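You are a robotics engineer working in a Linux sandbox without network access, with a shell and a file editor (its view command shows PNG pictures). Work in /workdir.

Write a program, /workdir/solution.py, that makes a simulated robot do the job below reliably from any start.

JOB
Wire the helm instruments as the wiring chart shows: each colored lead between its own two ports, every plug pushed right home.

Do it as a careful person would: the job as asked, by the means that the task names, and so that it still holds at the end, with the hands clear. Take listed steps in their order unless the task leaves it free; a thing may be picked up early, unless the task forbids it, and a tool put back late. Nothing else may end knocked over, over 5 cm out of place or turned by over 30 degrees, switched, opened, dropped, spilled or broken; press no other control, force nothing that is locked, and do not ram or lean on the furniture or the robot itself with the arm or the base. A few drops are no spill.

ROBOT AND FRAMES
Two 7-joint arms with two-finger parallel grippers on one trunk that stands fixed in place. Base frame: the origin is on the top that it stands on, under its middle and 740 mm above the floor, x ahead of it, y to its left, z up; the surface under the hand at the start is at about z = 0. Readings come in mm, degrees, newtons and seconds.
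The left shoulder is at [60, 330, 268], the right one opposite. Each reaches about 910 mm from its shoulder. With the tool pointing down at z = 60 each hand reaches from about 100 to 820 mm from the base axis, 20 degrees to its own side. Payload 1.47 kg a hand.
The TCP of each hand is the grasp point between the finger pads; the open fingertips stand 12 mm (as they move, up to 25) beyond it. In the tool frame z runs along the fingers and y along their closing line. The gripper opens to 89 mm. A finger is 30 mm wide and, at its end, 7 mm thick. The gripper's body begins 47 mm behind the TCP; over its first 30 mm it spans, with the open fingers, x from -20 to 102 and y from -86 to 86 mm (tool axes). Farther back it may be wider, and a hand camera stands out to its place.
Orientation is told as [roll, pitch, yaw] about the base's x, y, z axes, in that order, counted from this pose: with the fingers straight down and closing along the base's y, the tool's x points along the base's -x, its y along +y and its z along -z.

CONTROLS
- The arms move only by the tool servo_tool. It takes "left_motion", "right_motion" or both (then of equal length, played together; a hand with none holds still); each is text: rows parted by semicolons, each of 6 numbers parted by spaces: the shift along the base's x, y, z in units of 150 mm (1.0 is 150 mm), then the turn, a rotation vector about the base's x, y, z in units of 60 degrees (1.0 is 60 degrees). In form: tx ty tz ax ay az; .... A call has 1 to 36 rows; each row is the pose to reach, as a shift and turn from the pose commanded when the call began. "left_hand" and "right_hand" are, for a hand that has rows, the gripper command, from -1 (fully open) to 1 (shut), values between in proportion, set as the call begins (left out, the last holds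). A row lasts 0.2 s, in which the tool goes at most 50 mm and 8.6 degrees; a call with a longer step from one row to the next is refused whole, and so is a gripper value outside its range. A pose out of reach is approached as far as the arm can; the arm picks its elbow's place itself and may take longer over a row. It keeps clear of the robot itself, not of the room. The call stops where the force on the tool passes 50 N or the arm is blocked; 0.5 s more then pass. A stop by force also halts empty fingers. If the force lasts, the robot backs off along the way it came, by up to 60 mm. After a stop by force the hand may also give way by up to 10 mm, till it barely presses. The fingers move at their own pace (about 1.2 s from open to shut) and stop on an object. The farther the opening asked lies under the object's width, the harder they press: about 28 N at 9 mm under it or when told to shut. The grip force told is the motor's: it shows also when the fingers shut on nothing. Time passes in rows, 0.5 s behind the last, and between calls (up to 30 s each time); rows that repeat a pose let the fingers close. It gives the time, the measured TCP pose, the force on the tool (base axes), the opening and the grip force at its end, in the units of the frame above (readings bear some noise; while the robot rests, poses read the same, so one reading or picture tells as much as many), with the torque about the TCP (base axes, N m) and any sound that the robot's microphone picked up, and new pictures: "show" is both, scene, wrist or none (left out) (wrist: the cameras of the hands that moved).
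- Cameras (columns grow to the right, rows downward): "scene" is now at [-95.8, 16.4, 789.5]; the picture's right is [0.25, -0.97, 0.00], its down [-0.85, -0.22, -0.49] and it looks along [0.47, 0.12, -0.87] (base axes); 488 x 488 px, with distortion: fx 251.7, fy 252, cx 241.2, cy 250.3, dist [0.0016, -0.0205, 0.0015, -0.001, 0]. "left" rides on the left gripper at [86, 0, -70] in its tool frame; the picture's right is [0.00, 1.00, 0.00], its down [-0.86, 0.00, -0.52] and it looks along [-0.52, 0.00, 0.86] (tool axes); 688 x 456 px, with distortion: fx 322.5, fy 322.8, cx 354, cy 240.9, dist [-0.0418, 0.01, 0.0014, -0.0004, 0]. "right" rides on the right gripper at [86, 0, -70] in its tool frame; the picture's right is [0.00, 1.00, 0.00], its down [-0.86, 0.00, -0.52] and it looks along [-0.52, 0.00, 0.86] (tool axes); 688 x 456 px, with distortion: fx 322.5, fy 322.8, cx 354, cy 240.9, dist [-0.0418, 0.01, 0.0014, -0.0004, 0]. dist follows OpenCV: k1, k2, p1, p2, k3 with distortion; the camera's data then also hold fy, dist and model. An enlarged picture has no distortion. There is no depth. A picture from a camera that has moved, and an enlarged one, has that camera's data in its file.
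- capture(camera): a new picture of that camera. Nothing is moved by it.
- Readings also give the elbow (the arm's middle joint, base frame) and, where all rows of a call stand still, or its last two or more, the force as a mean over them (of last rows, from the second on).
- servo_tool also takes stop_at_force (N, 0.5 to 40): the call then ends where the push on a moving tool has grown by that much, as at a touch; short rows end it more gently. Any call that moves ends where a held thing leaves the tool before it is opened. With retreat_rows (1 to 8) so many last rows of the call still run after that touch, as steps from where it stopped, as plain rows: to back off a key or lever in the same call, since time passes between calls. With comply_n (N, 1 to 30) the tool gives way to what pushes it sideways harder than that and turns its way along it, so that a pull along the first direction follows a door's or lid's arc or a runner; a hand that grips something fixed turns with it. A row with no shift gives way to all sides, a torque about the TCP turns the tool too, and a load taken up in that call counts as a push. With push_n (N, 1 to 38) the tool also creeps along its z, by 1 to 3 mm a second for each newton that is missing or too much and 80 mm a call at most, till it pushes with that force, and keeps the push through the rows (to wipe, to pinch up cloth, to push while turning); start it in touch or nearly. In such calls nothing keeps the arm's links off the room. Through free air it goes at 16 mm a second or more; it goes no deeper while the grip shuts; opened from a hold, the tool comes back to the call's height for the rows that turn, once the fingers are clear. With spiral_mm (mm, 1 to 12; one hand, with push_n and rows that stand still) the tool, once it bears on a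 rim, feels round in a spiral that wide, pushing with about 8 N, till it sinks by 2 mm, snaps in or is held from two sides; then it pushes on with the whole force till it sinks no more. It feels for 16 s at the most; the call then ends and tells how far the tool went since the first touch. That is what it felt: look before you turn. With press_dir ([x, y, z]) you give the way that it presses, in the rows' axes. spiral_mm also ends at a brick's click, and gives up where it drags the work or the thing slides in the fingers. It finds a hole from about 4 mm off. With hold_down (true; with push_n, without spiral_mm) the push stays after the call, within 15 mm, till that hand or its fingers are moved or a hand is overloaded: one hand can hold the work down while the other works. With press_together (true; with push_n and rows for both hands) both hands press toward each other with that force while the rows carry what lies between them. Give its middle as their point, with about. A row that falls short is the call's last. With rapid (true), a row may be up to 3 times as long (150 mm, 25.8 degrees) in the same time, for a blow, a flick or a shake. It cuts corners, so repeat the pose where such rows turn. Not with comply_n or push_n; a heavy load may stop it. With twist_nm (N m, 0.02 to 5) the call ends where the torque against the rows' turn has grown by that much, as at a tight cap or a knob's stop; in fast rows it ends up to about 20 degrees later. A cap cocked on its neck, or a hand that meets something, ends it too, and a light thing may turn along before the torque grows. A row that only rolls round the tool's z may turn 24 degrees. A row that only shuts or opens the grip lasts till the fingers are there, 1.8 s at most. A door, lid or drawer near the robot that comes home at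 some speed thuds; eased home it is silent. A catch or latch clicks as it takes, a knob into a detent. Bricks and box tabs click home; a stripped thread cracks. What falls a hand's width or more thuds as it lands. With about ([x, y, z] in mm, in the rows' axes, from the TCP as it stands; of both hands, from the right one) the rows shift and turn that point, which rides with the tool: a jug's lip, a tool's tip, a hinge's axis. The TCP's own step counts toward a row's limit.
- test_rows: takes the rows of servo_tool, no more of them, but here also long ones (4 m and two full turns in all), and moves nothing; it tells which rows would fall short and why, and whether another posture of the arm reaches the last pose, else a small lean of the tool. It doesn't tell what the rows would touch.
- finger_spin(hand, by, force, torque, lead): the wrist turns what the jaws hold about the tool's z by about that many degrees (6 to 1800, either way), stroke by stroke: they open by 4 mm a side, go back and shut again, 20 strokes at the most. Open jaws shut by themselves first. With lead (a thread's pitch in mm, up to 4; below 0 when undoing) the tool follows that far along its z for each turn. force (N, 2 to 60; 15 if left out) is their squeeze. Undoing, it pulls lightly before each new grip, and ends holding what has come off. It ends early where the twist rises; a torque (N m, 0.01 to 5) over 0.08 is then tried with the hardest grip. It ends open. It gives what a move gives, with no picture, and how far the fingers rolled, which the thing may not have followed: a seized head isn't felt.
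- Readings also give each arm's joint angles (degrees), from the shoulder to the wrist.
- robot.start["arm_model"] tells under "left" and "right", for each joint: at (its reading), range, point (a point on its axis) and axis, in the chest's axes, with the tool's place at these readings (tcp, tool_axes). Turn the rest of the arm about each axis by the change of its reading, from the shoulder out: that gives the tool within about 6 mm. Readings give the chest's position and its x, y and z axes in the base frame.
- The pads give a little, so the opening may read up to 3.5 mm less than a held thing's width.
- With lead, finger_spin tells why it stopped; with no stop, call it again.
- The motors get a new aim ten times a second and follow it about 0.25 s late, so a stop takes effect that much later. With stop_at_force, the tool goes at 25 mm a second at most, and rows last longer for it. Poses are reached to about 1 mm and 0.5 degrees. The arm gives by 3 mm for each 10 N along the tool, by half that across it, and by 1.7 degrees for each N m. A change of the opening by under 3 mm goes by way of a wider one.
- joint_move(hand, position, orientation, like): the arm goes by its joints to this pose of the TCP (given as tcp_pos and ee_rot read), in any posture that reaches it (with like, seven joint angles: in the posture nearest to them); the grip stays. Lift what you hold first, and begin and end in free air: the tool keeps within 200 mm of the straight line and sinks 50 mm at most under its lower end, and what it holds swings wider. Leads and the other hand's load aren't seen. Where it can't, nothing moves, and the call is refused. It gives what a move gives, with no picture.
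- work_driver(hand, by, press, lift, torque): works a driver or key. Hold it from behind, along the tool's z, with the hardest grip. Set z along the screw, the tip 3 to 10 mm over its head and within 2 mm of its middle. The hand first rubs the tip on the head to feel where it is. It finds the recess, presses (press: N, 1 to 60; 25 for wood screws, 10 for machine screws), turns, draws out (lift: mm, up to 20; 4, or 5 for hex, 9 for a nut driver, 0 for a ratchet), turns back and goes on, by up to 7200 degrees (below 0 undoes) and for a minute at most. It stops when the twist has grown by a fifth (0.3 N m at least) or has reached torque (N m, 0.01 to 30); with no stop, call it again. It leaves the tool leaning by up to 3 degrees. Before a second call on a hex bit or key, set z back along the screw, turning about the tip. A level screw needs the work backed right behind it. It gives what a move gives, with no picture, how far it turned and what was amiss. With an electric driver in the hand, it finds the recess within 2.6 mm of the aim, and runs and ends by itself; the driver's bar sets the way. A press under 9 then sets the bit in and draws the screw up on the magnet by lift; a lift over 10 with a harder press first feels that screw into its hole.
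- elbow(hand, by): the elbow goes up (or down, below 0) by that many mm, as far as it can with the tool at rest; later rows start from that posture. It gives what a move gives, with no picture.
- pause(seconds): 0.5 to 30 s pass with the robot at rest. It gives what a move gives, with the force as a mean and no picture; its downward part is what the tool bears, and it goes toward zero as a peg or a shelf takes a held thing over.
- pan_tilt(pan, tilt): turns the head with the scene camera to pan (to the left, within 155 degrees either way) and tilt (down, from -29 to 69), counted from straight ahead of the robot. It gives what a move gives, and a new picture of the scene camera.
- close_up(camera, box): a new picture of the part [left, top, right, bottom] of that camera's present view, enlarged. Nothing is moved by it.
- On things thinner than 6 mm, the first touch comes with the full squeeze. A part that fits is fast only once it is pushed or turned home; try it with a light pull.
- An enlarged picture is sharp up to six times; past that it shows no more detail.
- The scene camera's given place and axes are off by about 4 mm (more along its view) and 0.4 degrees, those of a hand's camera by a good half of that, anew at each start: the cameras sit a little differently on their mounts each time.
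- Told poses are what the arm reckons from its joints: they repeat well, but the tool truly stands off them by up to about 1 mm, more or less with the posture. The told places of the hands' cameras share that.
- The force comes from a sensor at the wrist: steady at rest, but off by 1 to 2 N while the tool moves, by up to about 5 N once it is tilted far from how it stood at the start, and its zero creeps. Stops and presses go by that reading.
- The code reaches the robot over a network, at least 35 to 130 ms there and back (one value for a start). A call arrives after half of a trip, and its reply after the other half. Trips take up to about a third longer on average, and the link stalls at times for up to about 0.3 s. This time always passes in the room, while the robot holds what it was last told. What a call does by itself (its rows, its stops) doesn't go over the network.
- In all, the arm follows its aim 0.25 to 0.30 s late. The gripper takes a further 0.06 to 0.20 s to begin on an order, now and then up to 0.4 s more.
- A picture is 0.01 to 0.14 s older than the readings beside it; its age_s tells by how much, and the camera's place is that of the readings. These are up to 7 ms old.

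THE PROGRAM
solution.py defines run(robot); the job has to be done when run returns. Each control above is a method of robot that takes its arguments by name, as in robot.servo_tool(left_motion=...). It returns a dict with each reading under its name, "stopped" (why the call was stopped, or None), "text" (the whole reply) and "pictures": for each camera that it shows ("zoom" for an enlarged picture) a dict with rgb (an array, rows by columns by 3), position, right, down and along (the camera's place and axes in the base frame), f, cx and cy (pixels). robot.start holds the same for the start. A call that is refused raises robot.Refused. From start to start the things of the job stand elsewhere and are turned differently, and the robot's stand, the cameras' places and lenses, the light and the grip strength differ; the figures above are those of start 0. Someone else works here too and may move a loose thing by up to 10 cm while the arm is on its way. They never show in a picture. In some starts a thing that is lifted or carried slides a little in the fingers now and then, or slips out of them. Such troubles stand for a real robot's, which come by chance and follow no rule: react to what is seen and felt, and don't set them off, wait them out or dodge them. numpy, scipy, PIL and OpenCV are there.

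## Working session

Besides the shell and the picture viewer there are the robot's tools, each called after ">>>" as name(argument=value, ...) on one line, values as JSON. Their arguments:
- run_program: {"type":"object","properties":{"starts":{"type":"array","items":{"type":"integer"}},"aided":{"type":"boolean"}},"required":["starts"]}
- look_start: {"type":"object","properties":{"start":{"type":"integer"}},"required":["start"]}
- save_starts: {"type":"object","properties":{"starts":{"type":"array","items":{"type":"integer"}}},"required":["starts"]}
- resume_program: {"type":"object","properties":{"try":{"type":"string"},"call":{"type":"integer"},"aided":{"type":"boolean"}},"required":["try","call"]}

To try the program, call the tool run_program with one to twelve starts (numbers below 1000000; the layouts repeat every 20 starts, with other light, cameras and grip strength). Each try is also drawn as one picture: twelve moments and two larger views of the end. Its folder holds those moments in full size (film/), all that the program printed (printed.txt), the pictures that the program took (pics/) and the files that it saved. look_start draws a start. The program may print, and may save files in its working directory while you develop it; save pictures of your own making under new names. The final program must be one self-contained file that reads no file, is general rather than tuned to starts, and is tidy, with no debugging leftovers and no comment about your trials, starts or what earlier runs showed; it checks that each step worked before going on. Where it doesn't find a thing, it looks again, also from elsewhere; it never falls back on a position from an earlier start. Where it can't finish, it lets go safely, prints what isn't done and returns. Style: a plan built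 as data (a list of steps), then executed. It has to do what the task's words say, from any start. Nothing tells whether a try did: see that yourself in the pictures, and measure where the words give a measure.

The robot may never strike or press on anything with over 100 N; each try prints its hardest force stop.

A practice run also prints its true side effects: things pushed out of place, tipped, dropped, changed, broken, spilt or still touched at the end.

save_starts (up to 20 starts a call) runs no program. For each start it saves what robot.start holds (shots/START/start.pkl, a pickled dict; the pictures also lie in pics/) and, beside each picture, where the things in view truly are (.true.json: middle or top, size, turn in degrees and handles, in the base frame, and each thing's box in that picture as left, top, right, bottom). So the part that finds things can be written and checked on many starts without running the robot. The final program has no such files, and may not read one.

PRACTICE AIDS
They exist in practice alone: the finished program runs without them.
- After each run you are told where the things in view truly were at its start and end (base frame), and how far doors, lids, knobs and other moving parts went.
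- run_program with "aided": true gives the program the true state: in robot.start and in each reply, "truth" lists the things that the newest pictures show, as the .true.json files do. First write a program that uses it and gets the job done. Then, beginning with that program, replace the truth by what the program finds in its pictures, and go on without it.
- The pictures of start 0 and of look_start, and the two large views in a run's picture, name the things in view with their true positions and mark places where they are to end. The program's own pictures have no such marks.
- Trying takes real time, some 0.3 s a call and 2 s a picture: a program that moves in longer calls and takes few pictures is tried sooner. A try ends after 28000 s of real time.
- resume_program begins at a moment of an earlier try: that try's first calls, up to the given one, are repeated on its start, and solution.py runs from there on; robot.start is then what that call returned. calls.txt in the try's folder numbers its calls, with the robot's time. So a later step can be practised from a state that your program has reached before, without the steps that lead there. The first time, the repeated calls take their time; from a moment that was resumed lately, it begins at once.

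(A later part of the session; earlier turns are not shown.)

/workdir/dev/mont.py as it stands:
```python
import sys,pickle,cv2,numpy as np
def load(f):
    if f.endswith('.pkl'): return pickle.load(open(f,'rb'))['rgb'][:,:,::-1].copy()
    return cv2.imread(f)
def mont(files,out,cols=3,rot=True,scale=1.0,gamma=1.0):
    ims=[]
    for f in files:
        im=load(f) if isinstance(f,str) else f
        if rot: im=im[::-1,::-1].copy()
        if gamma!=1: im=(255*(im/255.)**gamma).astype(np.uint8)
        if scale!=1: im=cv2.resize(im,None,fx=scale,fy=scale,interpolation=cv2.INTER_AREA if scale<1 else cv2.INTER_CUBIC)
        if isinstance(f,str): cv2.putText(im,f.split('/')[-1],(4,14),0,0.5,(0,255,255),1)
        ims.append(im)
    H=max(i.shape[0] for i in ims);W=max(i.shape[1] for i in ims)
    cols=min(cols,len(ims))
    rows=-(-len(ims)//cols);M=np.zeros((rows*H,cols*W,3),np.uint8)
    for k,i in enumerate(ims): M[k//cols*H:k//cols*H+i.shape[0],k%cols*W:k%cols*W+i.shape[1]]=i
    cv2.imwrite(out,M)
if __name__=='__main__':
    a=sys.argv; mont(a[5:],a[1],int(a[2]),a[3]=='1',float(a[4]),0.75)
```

```bash
cd /workdir && ls -la . src dev runs | head -120
```

```text
.:
total 48
drwxr-xr-x  9 agent agent 4096 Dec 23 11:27 .
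drwxr-xr-x 22 root  root  4096 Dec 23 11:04 ..
drwxr-xr-x  2 agent agent 4096 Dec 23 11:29 dev
drwxr-xr-x  2 agent agent 4096 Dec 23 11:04 pics
drwxr-xr-x 19 agent agent 4096 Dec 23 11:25 runs
drwxr-xr-x 22 agent agent 4096 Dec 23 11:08 shots
-rw-r--r--  1 agent agent 4320 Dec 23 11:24 solution.py
drwxr-xr-x  2 agent agent 4096 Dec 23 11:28 src
drwxr-xr-x  3 agent agent 4096 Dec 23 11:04 start0
drwxr-xr-x  2 agent agent 4096 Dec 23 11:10 tmp

dev:
total 36
drwxr-xr-x 2 agent agent 4096 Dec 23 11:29 .
drwxr-xr-x 9 agent agent 4096 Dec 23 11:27 ..
-rw-r--r-- 1 agent agent  757 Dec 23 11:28 common.py
-rw-r--r-- 1 agent agent  853 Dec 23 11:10 geo.py
-rw-r--r-- 1 agent agent 2349 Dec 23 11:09 lib0.py
-rw-r--r-- 1 agent agent 1006 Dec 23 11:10 mont.py
-rw-r--r-- 1 agent agent  942 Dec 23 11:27 t_cal.py
-rw-r--r-- 1 agent agent  455 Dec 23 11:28 t_ports.py
-rw-r--r-- 1 agent agent  770 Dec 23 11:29 t_prof.py

runs:
total 76
drwxr-xr-x 19 agent agent 4096 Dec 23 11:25 .
drwxr-xr-x  9 agent agent 4096 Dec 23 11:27 ..
drwxr-xr-x  3 agent agent 4096 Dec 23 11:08 003_start6
drwxr-xr-x  4 agent agent 4096 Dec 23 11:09 004_start0
drwxr-xr-x  4 agent agent 4096 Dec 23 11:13 005_start0
drwxr-xr-x  4 agent agent 4096 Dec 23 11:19 006_start0
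drwxr-xr-x  4 agent agent 4096 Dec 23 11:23 007_start0
drwxr-xr-x  4 agent agent 4096 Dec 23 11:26 008_start1
drwxr-xr-x  4 agent agent 4096 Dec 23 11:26 008_start12
drwxr-xr-x  4 agent agent 4096 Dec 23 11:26 008_start13
drwxr-xr-x  4 agent agent 4096 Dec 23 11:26 008_start15
drwxr-xr-x  4 agent agent 4096 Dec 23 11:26 008_start17
drwxr-xr-x  4 agent agent 4096 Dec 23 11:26 008_start19
drwxr-xr-x  4 agent agent 4096 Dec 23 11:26 008_start2
drwxr-xr-x  4 agent agent 4096 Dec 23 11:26 008_start4
drwxr-xr-x  4 agent agent 4096 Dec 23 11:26 008_start5
drwxr-xr-x  4 agent agent 4096 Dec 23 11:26 008_start6
drwxr-xr-x  4 agent agent 4096 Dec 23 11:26 008_start7
drwxr-xr-x  4 agent agent 4096 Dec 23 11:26 008_start9

src:
total 24
drwxr-xr-x 2 agent agent 4096 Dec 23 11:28 .
drwxr-xr-x 9 agent agent 4096 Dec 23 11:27 ..
-rw-r--r-- 1 agent agent 1820 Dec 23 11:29 a_head.py
-rw-r--r-- 1 agent agent 6498 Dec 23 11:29 b_view.py
-rw-r--r-- 1 agent agent 3917 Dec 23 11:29 c_ports.py
```

```bash
cd /workdir && cat src/a_head.py src/b_view.py src/c_ports.py && cat dev/common.py dev/lib0.py
```

```text
"""Wire the helm instruments as the wiring chart shows.

The hand cameras find the row of ports, read the chart and find the plugs. The chart
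becomes a plan with one step for each plug. A step takes the plug from above, measures
it in the fingers together with its port, and pushes it home by force control.
Lengths are in mm and angles in degrees; places are in the base frame unless said otherwise.
"""
from dataclasses import dataclass

import cv2
import numpy as np
from scipy import ndimage
from scipy.spatial import cKDTree
from scipy.spatial.transform import Rotation

# The parts. A plug's own frame lies in the middle of its body, with x toward its tip.
HUES = {"blue": 218.0, "green": 135.0, "red": 1.0, "yellow": 50.0}
PORT_HEIGHT, DISC_RADIUS = 42.0, 11.0
BODY_HALF, PLUG_RADIUS, BOOT_LENGTH, CABLE_RADIUS = 14.0, 8.0, 10.0, 2.3
TIP_LENGTH = {"box": 14.0, "barrel": 10.0}
BODY_WIDTH = {"box": 17.0, "barrel": 16.0}

# The robot. A hand's frame lies at its TCP and has the base's axes when it points down.
SIDES = {"left": 1.0, "right": -1.0}
FULL_GAP, FINGER_REACH, FINGER_HALF = 88.8, 25.4, 15.0
X, Y, Z = np.eye(3)


class Trouble(Exception):
    """A step did not go as it should."""


def turn(yaw=0.0, pitch_up=0.0, roll=0.0):
    return Rotation.from_euler("xyz", [roll, -pitch_up, yaw], degrees=True)


def heading(yaw):
    return np.array([np.cos(np.radians(yaw)), np.sin(np.radians(yaw)), 0.0])


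def yaw_of(vector):
    return float(np.degrees(np.arctan2(vector[1], vector[0])))


def wrap(angle):
    return (angle + 180.0) % 360.0 - 180.0


def at_height(point, z):
    return np.array([point[0], point[1], z], float)


def grid(xs, ys, zs):
    """All combinations of the coordinates, as an array [x, y, z, 3]."""
    return np.stack(np.meshgrid(xs, ys, zs, indexing="ij"), -1).astype(float)


# ---------------------------------------------------------------- pictures

class View:
    """A white-balanced picture together with its camera."""

    def __init__(self, picture, shift=0.0, white=1.0):
        self.rgb = (picture["rgb"] / np.asarray(white)).astype(np.float32)
        self.grey = cv2.GaussianBlur(self.rgb.mean(2), (0, 0), 0.7)
        self.size = np.array(self.rgb.shape[1::-1])
        self.origin = np.asarray(picture["position"], float) + shift
        self.axes = np.array([picture[k] for k in ("right", "down", "along")], float)
        self.focal = np.array([picture["f"], picture.get("fy", picture["f"])])
        self.centre = np.array([picture["cx"], picture["cy"]])
        self.dist = np.asarray(picture.get("dist", np.zeros(5)), float)
        self.tints = {}

    def project(self, points):
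        local = (np.asarray(points, float) - self.origin) @ self.axes.T
        flat = np.clip(local[..., :2] / np.maximum(local[..., 2:], 1.0), -3.0, 3.0)
        x, y = flat[..., 0], flat[..., 1]
        k1, k2, p1, p2, k3 = self.dist
        r2 = x * x + y * y
        radial = 1 + r2 * (k1 + r2 * (k2 + r2 * k3))
        bent = np.stack([x * radial + 2 * p1 * x * y + p2 * (r2 + 2 * x * x),
                         y * radial + 2 * p2 * x * y + p1 * (r2 + 2 * y * y)], -1)
        return bent * self.focal + self.centre

    def sees(self, points, margin=0.0):
        pixels = self.project(points)
        return ((pixels >= margin) & (pixels <= self.size - 1 - margin)).all(-1)

    def pixels_per_mm(self, point):
        return self.focal[0] / ((point - self.origin) @ self.axes[2])

    def tint(self, colour):
        """How much each pixel looks like that colour of lead, from 0 to 1."""
        if colour not in self.tints:
            smooth = cv2.GaussianBlur(self.rgb, (0, 0), 0.8)
            hue, _, value = cv2.split(cv2.cvtColor(smooth, cv2.COLOR_RGB2HSV))
            saturation = (value - smooth.min(2)) / (value + 8.0)
            width, least = (12.0, 0.45) if colour in ("red", "yellow") else (35.0, 0.33)
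            near = np.clip(1.5 - np.abs(wrap(hue - HUES[colour])) / width, 0, 1)
            self.tints[colour] = near * np.clip(0.5 + (saturation - least) / 0.4, 0, 1)
        return self.tints[colour]


def sample(image, pixels):
    """Interpolated values of an image; NaN outside it."""
    return ndimage.map_coordinates(image, [pixels[..., 1], pixels[..., 0]], order=1,
                                   cval=np.nan, prefilter=False)


def falling_edges(image, pixels, normals, reach):
    """How far along each normal the image falls most steeply, and by how much."""
    steps = np.arange(-np.ceil(reach) - 3, np.ceil(reach) + 3.1, 0.5)
    lines = sample(image, pixels[:, None] + normals[:, None] * steps[:, None])
    fall = np.nan_to_num(-ndimage.gaussian_filter1d(lines, 2.0, axis=1, order=1, mode="nearest"))
    weighted = fall * (1 - 0.5 * (steps / steps[-1]) ** 2)
    best = 1 + weighted[:, 1:-1].argmax(1)
    before, peak, after = (fall[np.arange(len(best)), best + k] for k in (-1, 0, 1))
    between = np.clip(0.5 * (after - before) / np.maximum(2 * peak - before - after, 1e-9), -1, 1)
    return steps[best] + 0.5 * between, 8.0 * peak


def fit_outline(image, outline, place, start, spread, reaches, contrast, expected=None):
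    """Move a model until its outline lies on falling edges of the image.

    outline(state) gives model points and their outward normals in the picture, and
    place(state, points) their pixels. spread is how far the state may lie from the expected.
    Gives the state and the share of the outline that found an edge.
    """
    state, spread = np.array(start, float), np.asarray(spread, float)
    expected = state.copy() if expected is None else np.asarray(expected, float)
    for reach in reaches:
        points, normals = outline(state)
        pixels = place(state, points)
        offsets, falls = falling_edges(image, pixels, normals, reach)
        slopes = np.stack([((place(state + nudge, points) - pixels) * normals).sum(1) / 0.01
                           for nudge in 0.01 * np.eye(len(state))], 1)
        trust = np.clip(falls / contrast - 0.5, 0, 1)
        change = np.zeros(len(state))
        for tolerance in np.geomspace(reach, max(0.7, reach / 6), 6):
            weights = 0.1 * trust / (1 + ((offsets - slopes @ change) / tolerance) ** 2) ** 2
            change = np.linalg.solve((slopes.T * weights) @ slopes + np.diag(spread ** -2),
                                     (slopes.T * weights) @ offsets
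                                     + (expected - state) / spread ** 2)
        state += change
    found = (falls > contrast) & (np.abs(offsets - slopes @ change) < max(1.5, reach / 2))
    return state, float(found.mean())


def white_of(view):
    """The camera's colour cast, from the brightest part of a picture of the room."""
    pixels = view.rgb.reshape(-1, 3)
    pixels = pixels[pixels.max(1) < 250]
    light = pixels.sum(1)
    white = np.median(pixels[light >= np.percentile(light, 75)], 0)
    return white / white.mean()


def finger_edges():
    """Points on the outline of the open fingertips, and a point just outside each."""
    half = FULL_GAP / 2
    edges = [([-9.0, half, -PADZ], [9.0, half, -PADZ], -Y),
             ([PADX, half, -5.0], [PADX, half, 20.0], -Y),
             ([-TIPX, half + 2.5, -12.0], [-TIPX, half + 6.0, -12.0], -Z)]
    points = np.vstack([np.linspace(a, b, 12) for a, b, _ in edges])
    outside = points + np.repeat([out for _, _, out in edges], 12, 0)
    along = points + np.repeat([np.subtract(b, a) / 20 for a, b, _ in edges], 12, 0)
    return [np.vstack([p, p * [1, -1, 1]]) for p in (points, outside, along)]


def camera_shift(view, position, rotation):
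    """How far the camera sits off its told place (hand frame), by where it sees the fingers."""
    points, outside, along = finger_edges()

    def place(shift, model):
        return view.project(position + rotation.apply(model - shift))

    def outline(shift):
        pixels = place(shift, points)
        normals = (place(shift, along) - pixels)[:, ::-1] * [1, -1]
        normals *= np.sign((normals * (place(shift, outside) - pixels)).sum(1))[:, None]
        return points, normals / np.linalg.norm(normals, axis=1)[:, None]

    scale = view.pixels_per_mm(position)
    return fit_outline(-view.grey / np.median(view.grey), outline, place, np.zeros(3), [3.0] * 3,
                       np.array([6, 3, 1.5, 0.7]) * scale, 0.1)


# ---------------------------------------------------------------- ports and chart

@dataclass
class Port:
    centre: np.ndarray
    kind: str
    clarity: float


def circle(radius, yaw=0.0, count=48):
    """An upright circle round the origin that faces along a heading."""
    angles = np.linspace(0, 2 * np.pi, count, endpoint=False)
    return radius * (np.outer(np.cos(angles), heading(yaw + 90)) + np.outer(np.sin(angles), Z))


def fit_ring(view, guess, yaw, spread, reach):
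    """Centre of the dark disc in the light ring round a port, and the share of it seen."""
    rim = circle(DISC_RADIUS, yaw)
    level = np.nan_to_num(sample(view.grey, view.project(guess + 0.8 * rim))).mean() + 10.0

    def place(centre, points):
        return view.project(centre + points)

    def outline(centre):
        pixels = place(centre, rim)
        normals = (np.roll(pixels, 1, 0) - np.roll(pixels, -1, 0))[:, ::-1] * [1, -1]
        normals *= np.sign(normals[0] @ (pixels[0] - pixels.mean(0)))
        return rim, normals / np.linalg.norm(normals, axis=1)[:, None]

    reaches = np.maximum(np.geomspace(reach, 0.5, 4) * view.pixels_per_mm(guess), 1.5)
    return fit_outline(-view.grey / level, outline, place, guess, spread, reaches, 0.08,
                       expected=at_height(guess, PORT_HEIGHT))


def ringness(view, centres, yaw=0.0):
    """How evenly a dark disc gives way to a light ring all round each centre, from 0 to 1."""
    rims = np.stack([circle(DISC_RADIUS + out, yaw, 14) for out in (-1.5, 0.5, 2.5)])
    levels = np.nan_to_num(sample(view.grey, view.project(centres[:, None, None] + rims)))
    steps = np.diff(np.log(levels + 8.0), axis=1)
    steps = (steps / (np.linalg.norm(steps, axis=1, keepdims=True) + 0.08)).mean(-1)
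    return np.linalg.norm(steps, axis=1) * (steps[:, 0] > 0)


def find_ports(view):
    """The empty ports that a picture shows."""
    centres = grid(np.arange(400, 600, 1.25), view.origin[1] + np.arange(-450, 450),
                   [PORT_HEIGHT])[:, :, 0]
    score, seen = np.zeros(centres.shape[:2]), view.sees(centres, 12)
    score[seen] = ringness(view, centres[seen])
    ports = []
    for guess in centres[(score > 0.55) & (score == ndimage.maximum_filter(score, 25))]:
        centre, share = fit_ring(view, guess, 0.0, [8.0, 8.0, 0.05], 1.0)
        ends, poles = grid([0], [-5, -4.5, 4.5, 5], [-2, 0, 2]), grid([0], [-2, 0, 2], [-8, 8])
        hole, end, disc = (np.median(sample(view.grey, view.project(centre + spots)))
                           for spots in (circle(1.0), ends, poles))
        if share > 0.8:
            kind = "box" if abs(end - hole) < abs(end - disc) else "barrel"
            ports.append(Port(centre, kind, share / np.linalg.norm(centre - view.origin)))
    return ports


class Panel:
    """The row of ports, from left to right, and the upright plane of their faces."""

    def __init__(self, sightings):
        places = np.array([port.centre for port in sightings])
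        lines = [np.abs((places - place) @ heading(yaw)) < 10.0
                 for place in places for yaw in range(-20, 21)]
        in_row = [port for port, on in zip(sightings, max(lines, key=np.sum)) if on]
        self.ports = []
        for port in sorted(in_row, key=lambda port: -port.clarity):
            if all(np.linalg.norm(port.centre - other.centre) > 25.0 for other in self.ports):
                self.ports.append(port)
        self.ports.sort(key=lambda port: -port.centre[1])
        places = np.array([port.centre for port in self.ports])
        self.middle = places.mean(0)
        along = np.linalg.svd((places - self.middle)[:, :2])[2][0]
        self.yaw = yaw_of(along * np.sign(along[1])) - 90.0
        self.inward, self.leftward = heading(self.yaw), heading(self.yaw + 90.0)

    def room(self, points):
        """How far points lie in front of the faces."""
        return (self.middle - points) @ self.inward


import pickle,glob,time,sys,json,numpy as np
np.set_printoptions(precision=1,suppress=True,linewidth=220)
PADZ,PADX,TIPX=11,14.5,13.6
for f in sorted(glob.glob('src/[a-y]*.py')): exec(compile(open(f).read(),f,'exec'))
sys.path.insert(0,'dev')
from mont import mont
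def L(f): return pickle.load(open(f,'rb'))
def hp(p,h): st=p['state']; return np.array(st[h+'_tcp_pos']),Rotation.from_euler('xyz',st[h+'_ee_rot'],degrees=True)
_c={}
def cal(d,h):
    if (d,h) not in _c:
        p=L(f'{d}/fing_{h}.pkl'); _c[d,h]=camera_shift(View(p),*hp(p,h))[0],white_of(View(p))
    return _c[d,h]
def V(d,h,n):
    p=L(f'{d}/{n}.pkl');s,w=cal(d,h);v=View(p,hp(p,h)[1].apply(s),w);v.pic=p;return v
def bgr(v): return np.clip(v.rgb[:,:,::-1],0,255).astype(np.uint8).copy()
import pickle, time
import numpy as np, cv2
from scipy.spatial.transform import Rotation as Rot
DOWN = np.diag([-1.0, 1.0, -1.0])
def turn(yaw=0.0, lean=0.0, roll=0.0):
    return Rot.from_euler('xyz', [roll, -lean, yaw], degrees=True)
class Rig:
    def __init__(s, robot):
        s.robot = robot; s.last = dict(robot.start); s.n = 0
    def note(s, r):
        s.last.update(r); return r
    def pos(s, h): return np.array(s.last[h + '_tcp_pos'], float)
    def rot(s, h): return Rot.from_euler('xyz', s.last[h + '_ee_rot'], degrees=True)
    def rows(s, h, p, R, n):
        d = np.asarray(p, float) - s.pos(h); w = (R * s.rot(h).inv()).as_rotvec(degrees=True)
        return [np.r_[d * k / n / 150, w * k / n / 60] for k in range(1, n + 1)]
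    def move(s, h, p=None, R=None, step=40, rstep=7, grip=None, hold=0, **kw):
        p = s.pos(h) if p is None else np.asarray(p, float); R = s.rot(h) if R is None else R
        n = int(max(1, np.ceil(np.linalg.norm(p - s.pos(h)) / step), np.ceil(np.degrees((R * s.rot(h).inv()).magnitude()) / rstep)))
        n = min(n, 36 - hold)
        rows = s.rows(h, p, R, n); rows += [rows[-1]] * hold
        kw[h + '_motion'] = '; '.join(' '.join('%.5f' % v for v in r) for r in rows)
        if grip is not None: kw[h + '_hand'] = grip
        r = s.note(s.robot.servo_tool(**kw))
        print('move', h, np.round(p, 1), '->', r[h + '_tcp_pos'], r[h + '_ee_rot'], 'F', r[h + '_contact_force'], 'T', r[h+'_ft_torque'], 'gap', r[h + '_finger_gap'], r[h + '_grasp_force'], 'stop', r['stopped'], 't', r['t'])
        return r
    def snap(s, cam, name, box=None):
        if box is None: r = s.robot.capture(camera=cam); pic = r['pictures'][cam]
        else: r = s.robot.close_up(camera=cam, box=[int(v) for v in box]); pic = r['pictures']['zoom']
        pic = dict(pic); pic['state'] = {k: v for k, v in s.last.items() if k not in ('pictures', 'arm_model')}; pic['truth'] = r.get('truth')
        pickle.dump(pic, open(name + '.pkl', 'wb'))
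        return pic
def project(pic, P):
    P = np.atleast_2d(P) - pic['position']
    c = np.c_[P @ pic['right'], P @ pic['down'], P @ pic['along']]
    K = np.array([[pic['f'], 0, pic['cx']], [0, pic.get('fy', pic['f']), pic['cy']], [0, 0, 1]])
    return cv2.projectPoints(c, np.zeros(3), np.zeros(3), K, np.array(pic.get('dist', np.zeros(5)), float))[0][:, 0]
```

```bash
cd /workdir && cat solution.py && cat dev/t_ports.py dev/t_cal.py dev/mont.py
```

```text
import pickle, time
import numpy as np, cv2
from scipy.spatial.transform import Rotation as Rot
DOWN = np.diag([-1.0, 1.0, -1.0])
def turn(yaw=0.0, lean=0.0, roll=0.0):
    return Rot.from_euler('xyz', [roll, -lean, yaw], degrees=True)
class Rig:
    def __init__(s, robot):
        s.robot = robot; s.last = dict(robot.start); s.n = 0
    def note(s, r):
        s.last.update(r); return r
    def pos(s, h): return np.array(s.last[h + '_tcp_pos'], float)
    def rot(s, h): return Rot.from_euler('xyz', s.last[h + '_ee_rot'], degrees=True)
    def rows(s, h, p, R, n):
        d = np.asarray(p, float) - s.pos(h); w = (R * s.rot(h).inv()).as_rotvec(degrees=True)
        return [np.r_[d * k / n / 150, w * k / n / 60] for k in range(1, n + 1)]
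    def move(s, h, p=None, R=None, step=40, rstep=7, grip=None, hold=0, **kw):
        p = s.pos(h) if p is None else np.asarray(p, float); R = s.rot(h) if R is None else R
        n = int(max(1, np.ceil(np.linalg.norm(p - s.pos(h)) / step), np.ceil(np.degrees((R * s.rot(h).inv()).magnitude()) / rstep)))
        n = min(n, 36 - hold)
        rows = s.rows(h, p, R, n); rows += [rows[-1]] * hold
        kw[h + '_motion'] = '; '.join(' '.join('%.5f' % v for v in r) for r in rows)
        if grip is not None: kw[h + '_hand'] = grip
        r = s.note(s.robot.servo_tool(**kw))
        print('move', h, np.round(p, 1), '->', r[h + '_tcp_pos'], r[h + '_ee_rot'], 'F', r[h + '_contact_force'], 'T', r[h+'_ft_torque'], 'gap', r[h + '_finger_gap'], r[h + '_grasp_force'], 'stop', r['stopped'], 't', r['t'])
        return r
    def snap(s, cam, name, box=None):
        if box is None: r = s.robot.capture(camera=cam); pic = r['pictures'][cam]
        else: r = s.robot.close_up(camera=cam, box=[int(v) for v in box]); pic = r['pictures']['zoom']
        pic = dict(pic); pic['state'] = {k: v for k, v in s.last.items() if k not in ('pictures', 'arm_model')}; pic['truth'] = r.get('truth')
        pickle.dump(pic, open(name + '.pkl', 'wb'))
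        return pic
def project(pic, P):
    P = np.atleast_2d(P) - pic['position']
    c = np.c_[P @ pic['right'], P @ pic['down'], P @ pic['along']]
    K = np.array([[pic['f'], 0, pic['cx']], [0, pic.get('fy', pic['f']), pic['cy']], [0, 0, 1]])
    return cv2.projectPoints(c, np.zeros(3), np.zeros(3), K, np.array(pic.get('dist', np.zeros(5)), float))[0][:, 0]
def gapcmd(mm): return float(np.clip(1 - 2 * mm / 88.8, -1, 1))
def run(robot):
    g = Rig(robot)
    S = dict(left=1, right=-1)
    order = ['left', 'right'] if g.pos('left')[1] < 200 else ['right', 'left']
    for h in order: g.move(h, [300, 200 * S[h], 300], turn(0))
    things = []
    for h in S: things += g.snap(h, 'ready_' + h)['truth']
    for h in S:
        g.move(h, [300, 220 * S[h], 330], turn(0, 45))
        p = g.snap(h, 'chart_' + h); H, W = p['rgb'].shape[:2]
        u, v = p['cx'], p['cy'] + 0.3 * p['f']; w = 0.62 * p['f']
        g.snap(h, 'fing_' + h, [u - w, v - w * H / W, u + w, min(H, v + w * H / W)])
        g.move(h, [320, 180 * S[h], 170], turn(0, 35))
        g.snap(h, 'ports_' + h)
        g.snap(h, 'ports0_' + h, [0, H / 4, W * 0.55, H * 0.8]); g.snap(h, 'ports1_' + h, [W * 0.45, H / 4, W, H * 0.8])
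        g.move(h, [300, 250 * S[h], 300], turn(0))
    for h, name in (('left', 'blue'), ('left', 'green'), ('right', 'red'), ('right', 'yellow')):
        t = [t for t in things if t['name'] == name + ' plug' and t['centre'][0] < 430]
        if not t: continue
        c, yaw = np.array(t[0]['centre']), t[0]['yaw'] + 90
        R = turn(yaw); d = R.apply([1, 0, 0])
        if h == 'left': c = c - 2 * d
        p = np.r_[c[:2], 29] - 5 * d
        g.move(h, p + [0, 0, 70], R, grip=gapcmd(34), hold=1)
        pic = g.snap(h, 'hover_' + name); u, v = project(pic, c)[0]
        g.snap(h, 'hoverz_' + name, [u - 135, v - 90, u + 135, v + 90])
        g.move(h, p, R, step=20, hold=1)
        g.move(h, None, None, grip=1)
        g.move(h, p + [0, 0, 50], R, step=20, hold=1)
        u, v = pic['cx'], min(pic['cy'] + 0.34 * pic['f'], H - 90)
        g.snap(h, 'held_' + name, [u - 135, v - 90, u + 135, v + 90])
        g.move(h, p, R, step=20, hold=1)
        g.move(h, None, None, grip=gapcmd(34))
        g.move(h, p + [0, 0, 100], R)
        if name == 'green' or name == 'blue': g.move(h, [300, 300 * S[h], 300], turn(0))
exec(open('dev/common.py').read())
for d in sorted(glob.glob('runs/008*')):
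  for names in (['ports_'],['ports0_','ports1_']):
    t=time.time();S=[p for h in SIDES for n in names for p in find_ports(V(d,h,n+h))]
    P=Panel(S);c=np.array([p.centre for p in P.ports])
    print(d[-7:],len(S),''.join(p.kind[1] for p in P.ports),'yaw %.1f'%P.yaw,P.middle,P.room(c),-np.diff(c[:,1]),[p.centre for p in S if abs(P.room(p.centre))>10],'%.1f'%(time.time()-t))
import pickle,glob,numpy as np
np.set_printoptions(precision=2,suppress=True,linewidth=200)
PADZ,PADX,TIPX=11,15,13
exec(open('src/a_head.py').read()+open('src/b_view.py').read())
def L(f): return pickle.load(open(f,'rb'))
S=[]
for d in sorted(glob.glob('runs/008*')):
    for h in SIDES:
        p=L(f'{d}/fing_{h}.pkl');v=View(p);st=p['state'];pos=np.array(st[h+'_tcp_pos']);R=Rotation.from_euler('xyz',st[h+'_ee_rot'],degrees=True)
        s,q=camera_shift(v,pos,R);S.append(s)
        pts,_,al=finger_edges();px=v.project(pos+R.apply(pts-s))
        print(d[-7:],h,s,round(q,2),R.inv().apply(v.origin-pos),R.inv().apply(v.axes[2]).round(4).tolist(),white_of(View(L(f'{d}/chart_{h}.pkl'))),st[h+'_finger_gap'])
print(np.mean(S,0),np.std(S,0))
im=cv2.resize(p['rgb'][:,:,::-1],None,fx=2,fy=2)
for u in px: cv2.circle(im,tuple(np.round(u*2+.5).astype(int)),1,(0,0,255),-1)
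cv2.imwrite('tmp/m.png',(255*(im/255.)**.6).astype(np.uint8)[250:])
import sys,pickle,cv2,numpy as np
def load(f):
    if f.endswith('.pkl'): return pickle.load(open(f,'rb'))['rgb'][:,:,::-1].copy()
    return cv2.imread(f)
def mont(files,out,cols=3,rot=True,scale=1.0,gamma=1.0):
    ims=[]
    for f in files:
        im=load(f) if isinstance(f,str) else f
        if rot: im=im[::-1,::-1].copy()
        if gamma!=1: im=(255*(im/255.)**gamma).astype(np.uint8)
        if scale!=1: im=cv2.resize(im,None,fx=scale,fy=scale,interpolation=cv2.INTER_AREA if scale<1 else cv2.INTER_CUBIC)
        if isinstance(f,str): cv2.putText(im,f.split('/')[-1],(4,14),0,0.5,(0,255,255),1)
        ims.append(im)
    H=max(i.shape[0] for i in ims);W=max(i.shape[1] for i in ims)
    cols=min(cols,len(ims))
    rows=-(-len(ims)//cols);M=np.zeros((rows*H,cols*W,3),np.uint8)
    for k,i in enumerate(ims): M[k//cols*H:k//cols*H+i.shape[0],k%cols*W:k%cols*W+i.shape[1]]=i
    cv2.imwrite(out,M)
if __name__=='__main__':
    a=sys.argv; mont(a[5:],a[1],int(a[2]),a[3]=='1',float(a[4]),0.75)
```

```bash
cd /workdir && python3 dev/mont.py tmp/m.png 2 1 1 runs/008_start1/chart_left.pkl runs/008_start1/chart_right.pkl runs/008_start6/chart_left.pkl runs/008_start15/chart_left.pkl runs/008_start6/ready_left.pkl runs/008_start6/ready_right.pkl; python3 -c "
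import pickle
p=pickle.load(open('runs/008_start6/ready_left.pkl','rb'))
for t in p['truth']: print(t)
print(p['state'].keys())
"
```

```text
{'name': 'blue lead', 'centre': [240.0, 130.0, 3.0], 'corners': [[172.0, 151.0, 2.0], [217.0, 63.0, 2.0], [352.0, 105.0, 8.0], [310.0, 221.0, 8.0]], 'top_z': 8.0}
{'name': 'blue plug', 'centre': [332.0, 229.0, 8.0], 'size': [17.0, 16.0, 52.0], 'yaw': -70.0, 'tilt': 90, 'foot_top_z': [0.0, 16.0]}
{'name': 'blue plug', 'centre': [375.0, 113.0, 8.0], 'size': [17.0, 16.0, 52.0], 'yaw': -70.0, 'tilt': 90, 'foot_top_z': [0.0, 16.0]}
{'name': 'green lead', 'centre': [388.0, 216.0, 6.0], 'corners': [[319.0, 249.0, 12.0], [334.0, 175.0, 7.0], [508.0, 183.0, 8.0], [455.0, 296.0, 8.0]], 'top_z': 14.0}
{'name': 'green plug', 'centre': [477.0, 306.0, 8.0], 'size': [17.0, 16.0, 52.0], 'yaw': -65.0, 'tilt': 90, 'foot_top_z': [0.0, 16.0]}
{'name': 'green plug', 'centre': [529.0, 194.0, 8.0], 'size': [17.0, 16.0, 52.0], 'yaw': -65.0, 'tilt': 90, 'foot_top_z': [0.0, 16.0]}
{'name': 'red lead', 'centre': [206.0, -209.0, 3.0], 'corners': [[136.0, -225.0, 2.0], [277.0, -296.0, 8.0], [321.0, -183.0, 8.0], [164.0, -152.0, 2.0]], 'top_z': 8.0}
{'name': 'red plug', 'centre': [342.0, -189.0, 8.0], 'size': [16.0, 16.0, 48.0], 'yaw': -105.0, 'tilt': 90, 'foot_top_z': [0.0, 16.0]}
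{'name': 'red plug', 'centre': [298.0, -304.0, 8.0], 'size': [16.0, 16.0, 48.0], 'yaw': -110.0, 'tilt': 90, 'foot_top_z': [0.0, 16.0]}
{'name': 'yellow lead', 'centre': [272.0, -84.0, 3.0], 'corners': [[203.0, -59.0, 2.0], [231.0, -137.0, 2.0], [382.0, -123.0, 8.0], [349.0, -1.0, 8.0]], 'top_z': 8.0}
{'name': 'yellow plug', 'centre': [371.0, 3.0, 8.0], 'size': [16.0, 16.0, 48.0], 'yaw': -80.0, 'tilt': 90, 'foot_top_z': [0.0, 16.0]}
{'name': 'yellow plug', 'centre': [404.0, -117.0, 8.0], 'size': [16.0, 16.0, 48.0], 'yaw': -74.0, 'tilt': 90, 'foot_top_z': [0.0, 16.0]}
dict_keys(['stopped', 'text', 't', 'left_tcp_pos', 'left_ee_rot', 'left_contact_force', 'left_ft_torque', 'left_finger_gap', 'left_grasp_force', 'left_joint angles', 'left_elbow', 'right_tcp_pos', 'right_ee_rot', 'right_contact_force', 'right_ft_torque', 'right_finger_gap', 'right_grasp_force', 'right_joint angles', 'right_elbow', 'chest position', 'chest axes', 'head pan, tilt', 'truth', "right joints allow a turn about the tool's z of", "left joints allow a turn about the tool's z of"])
```

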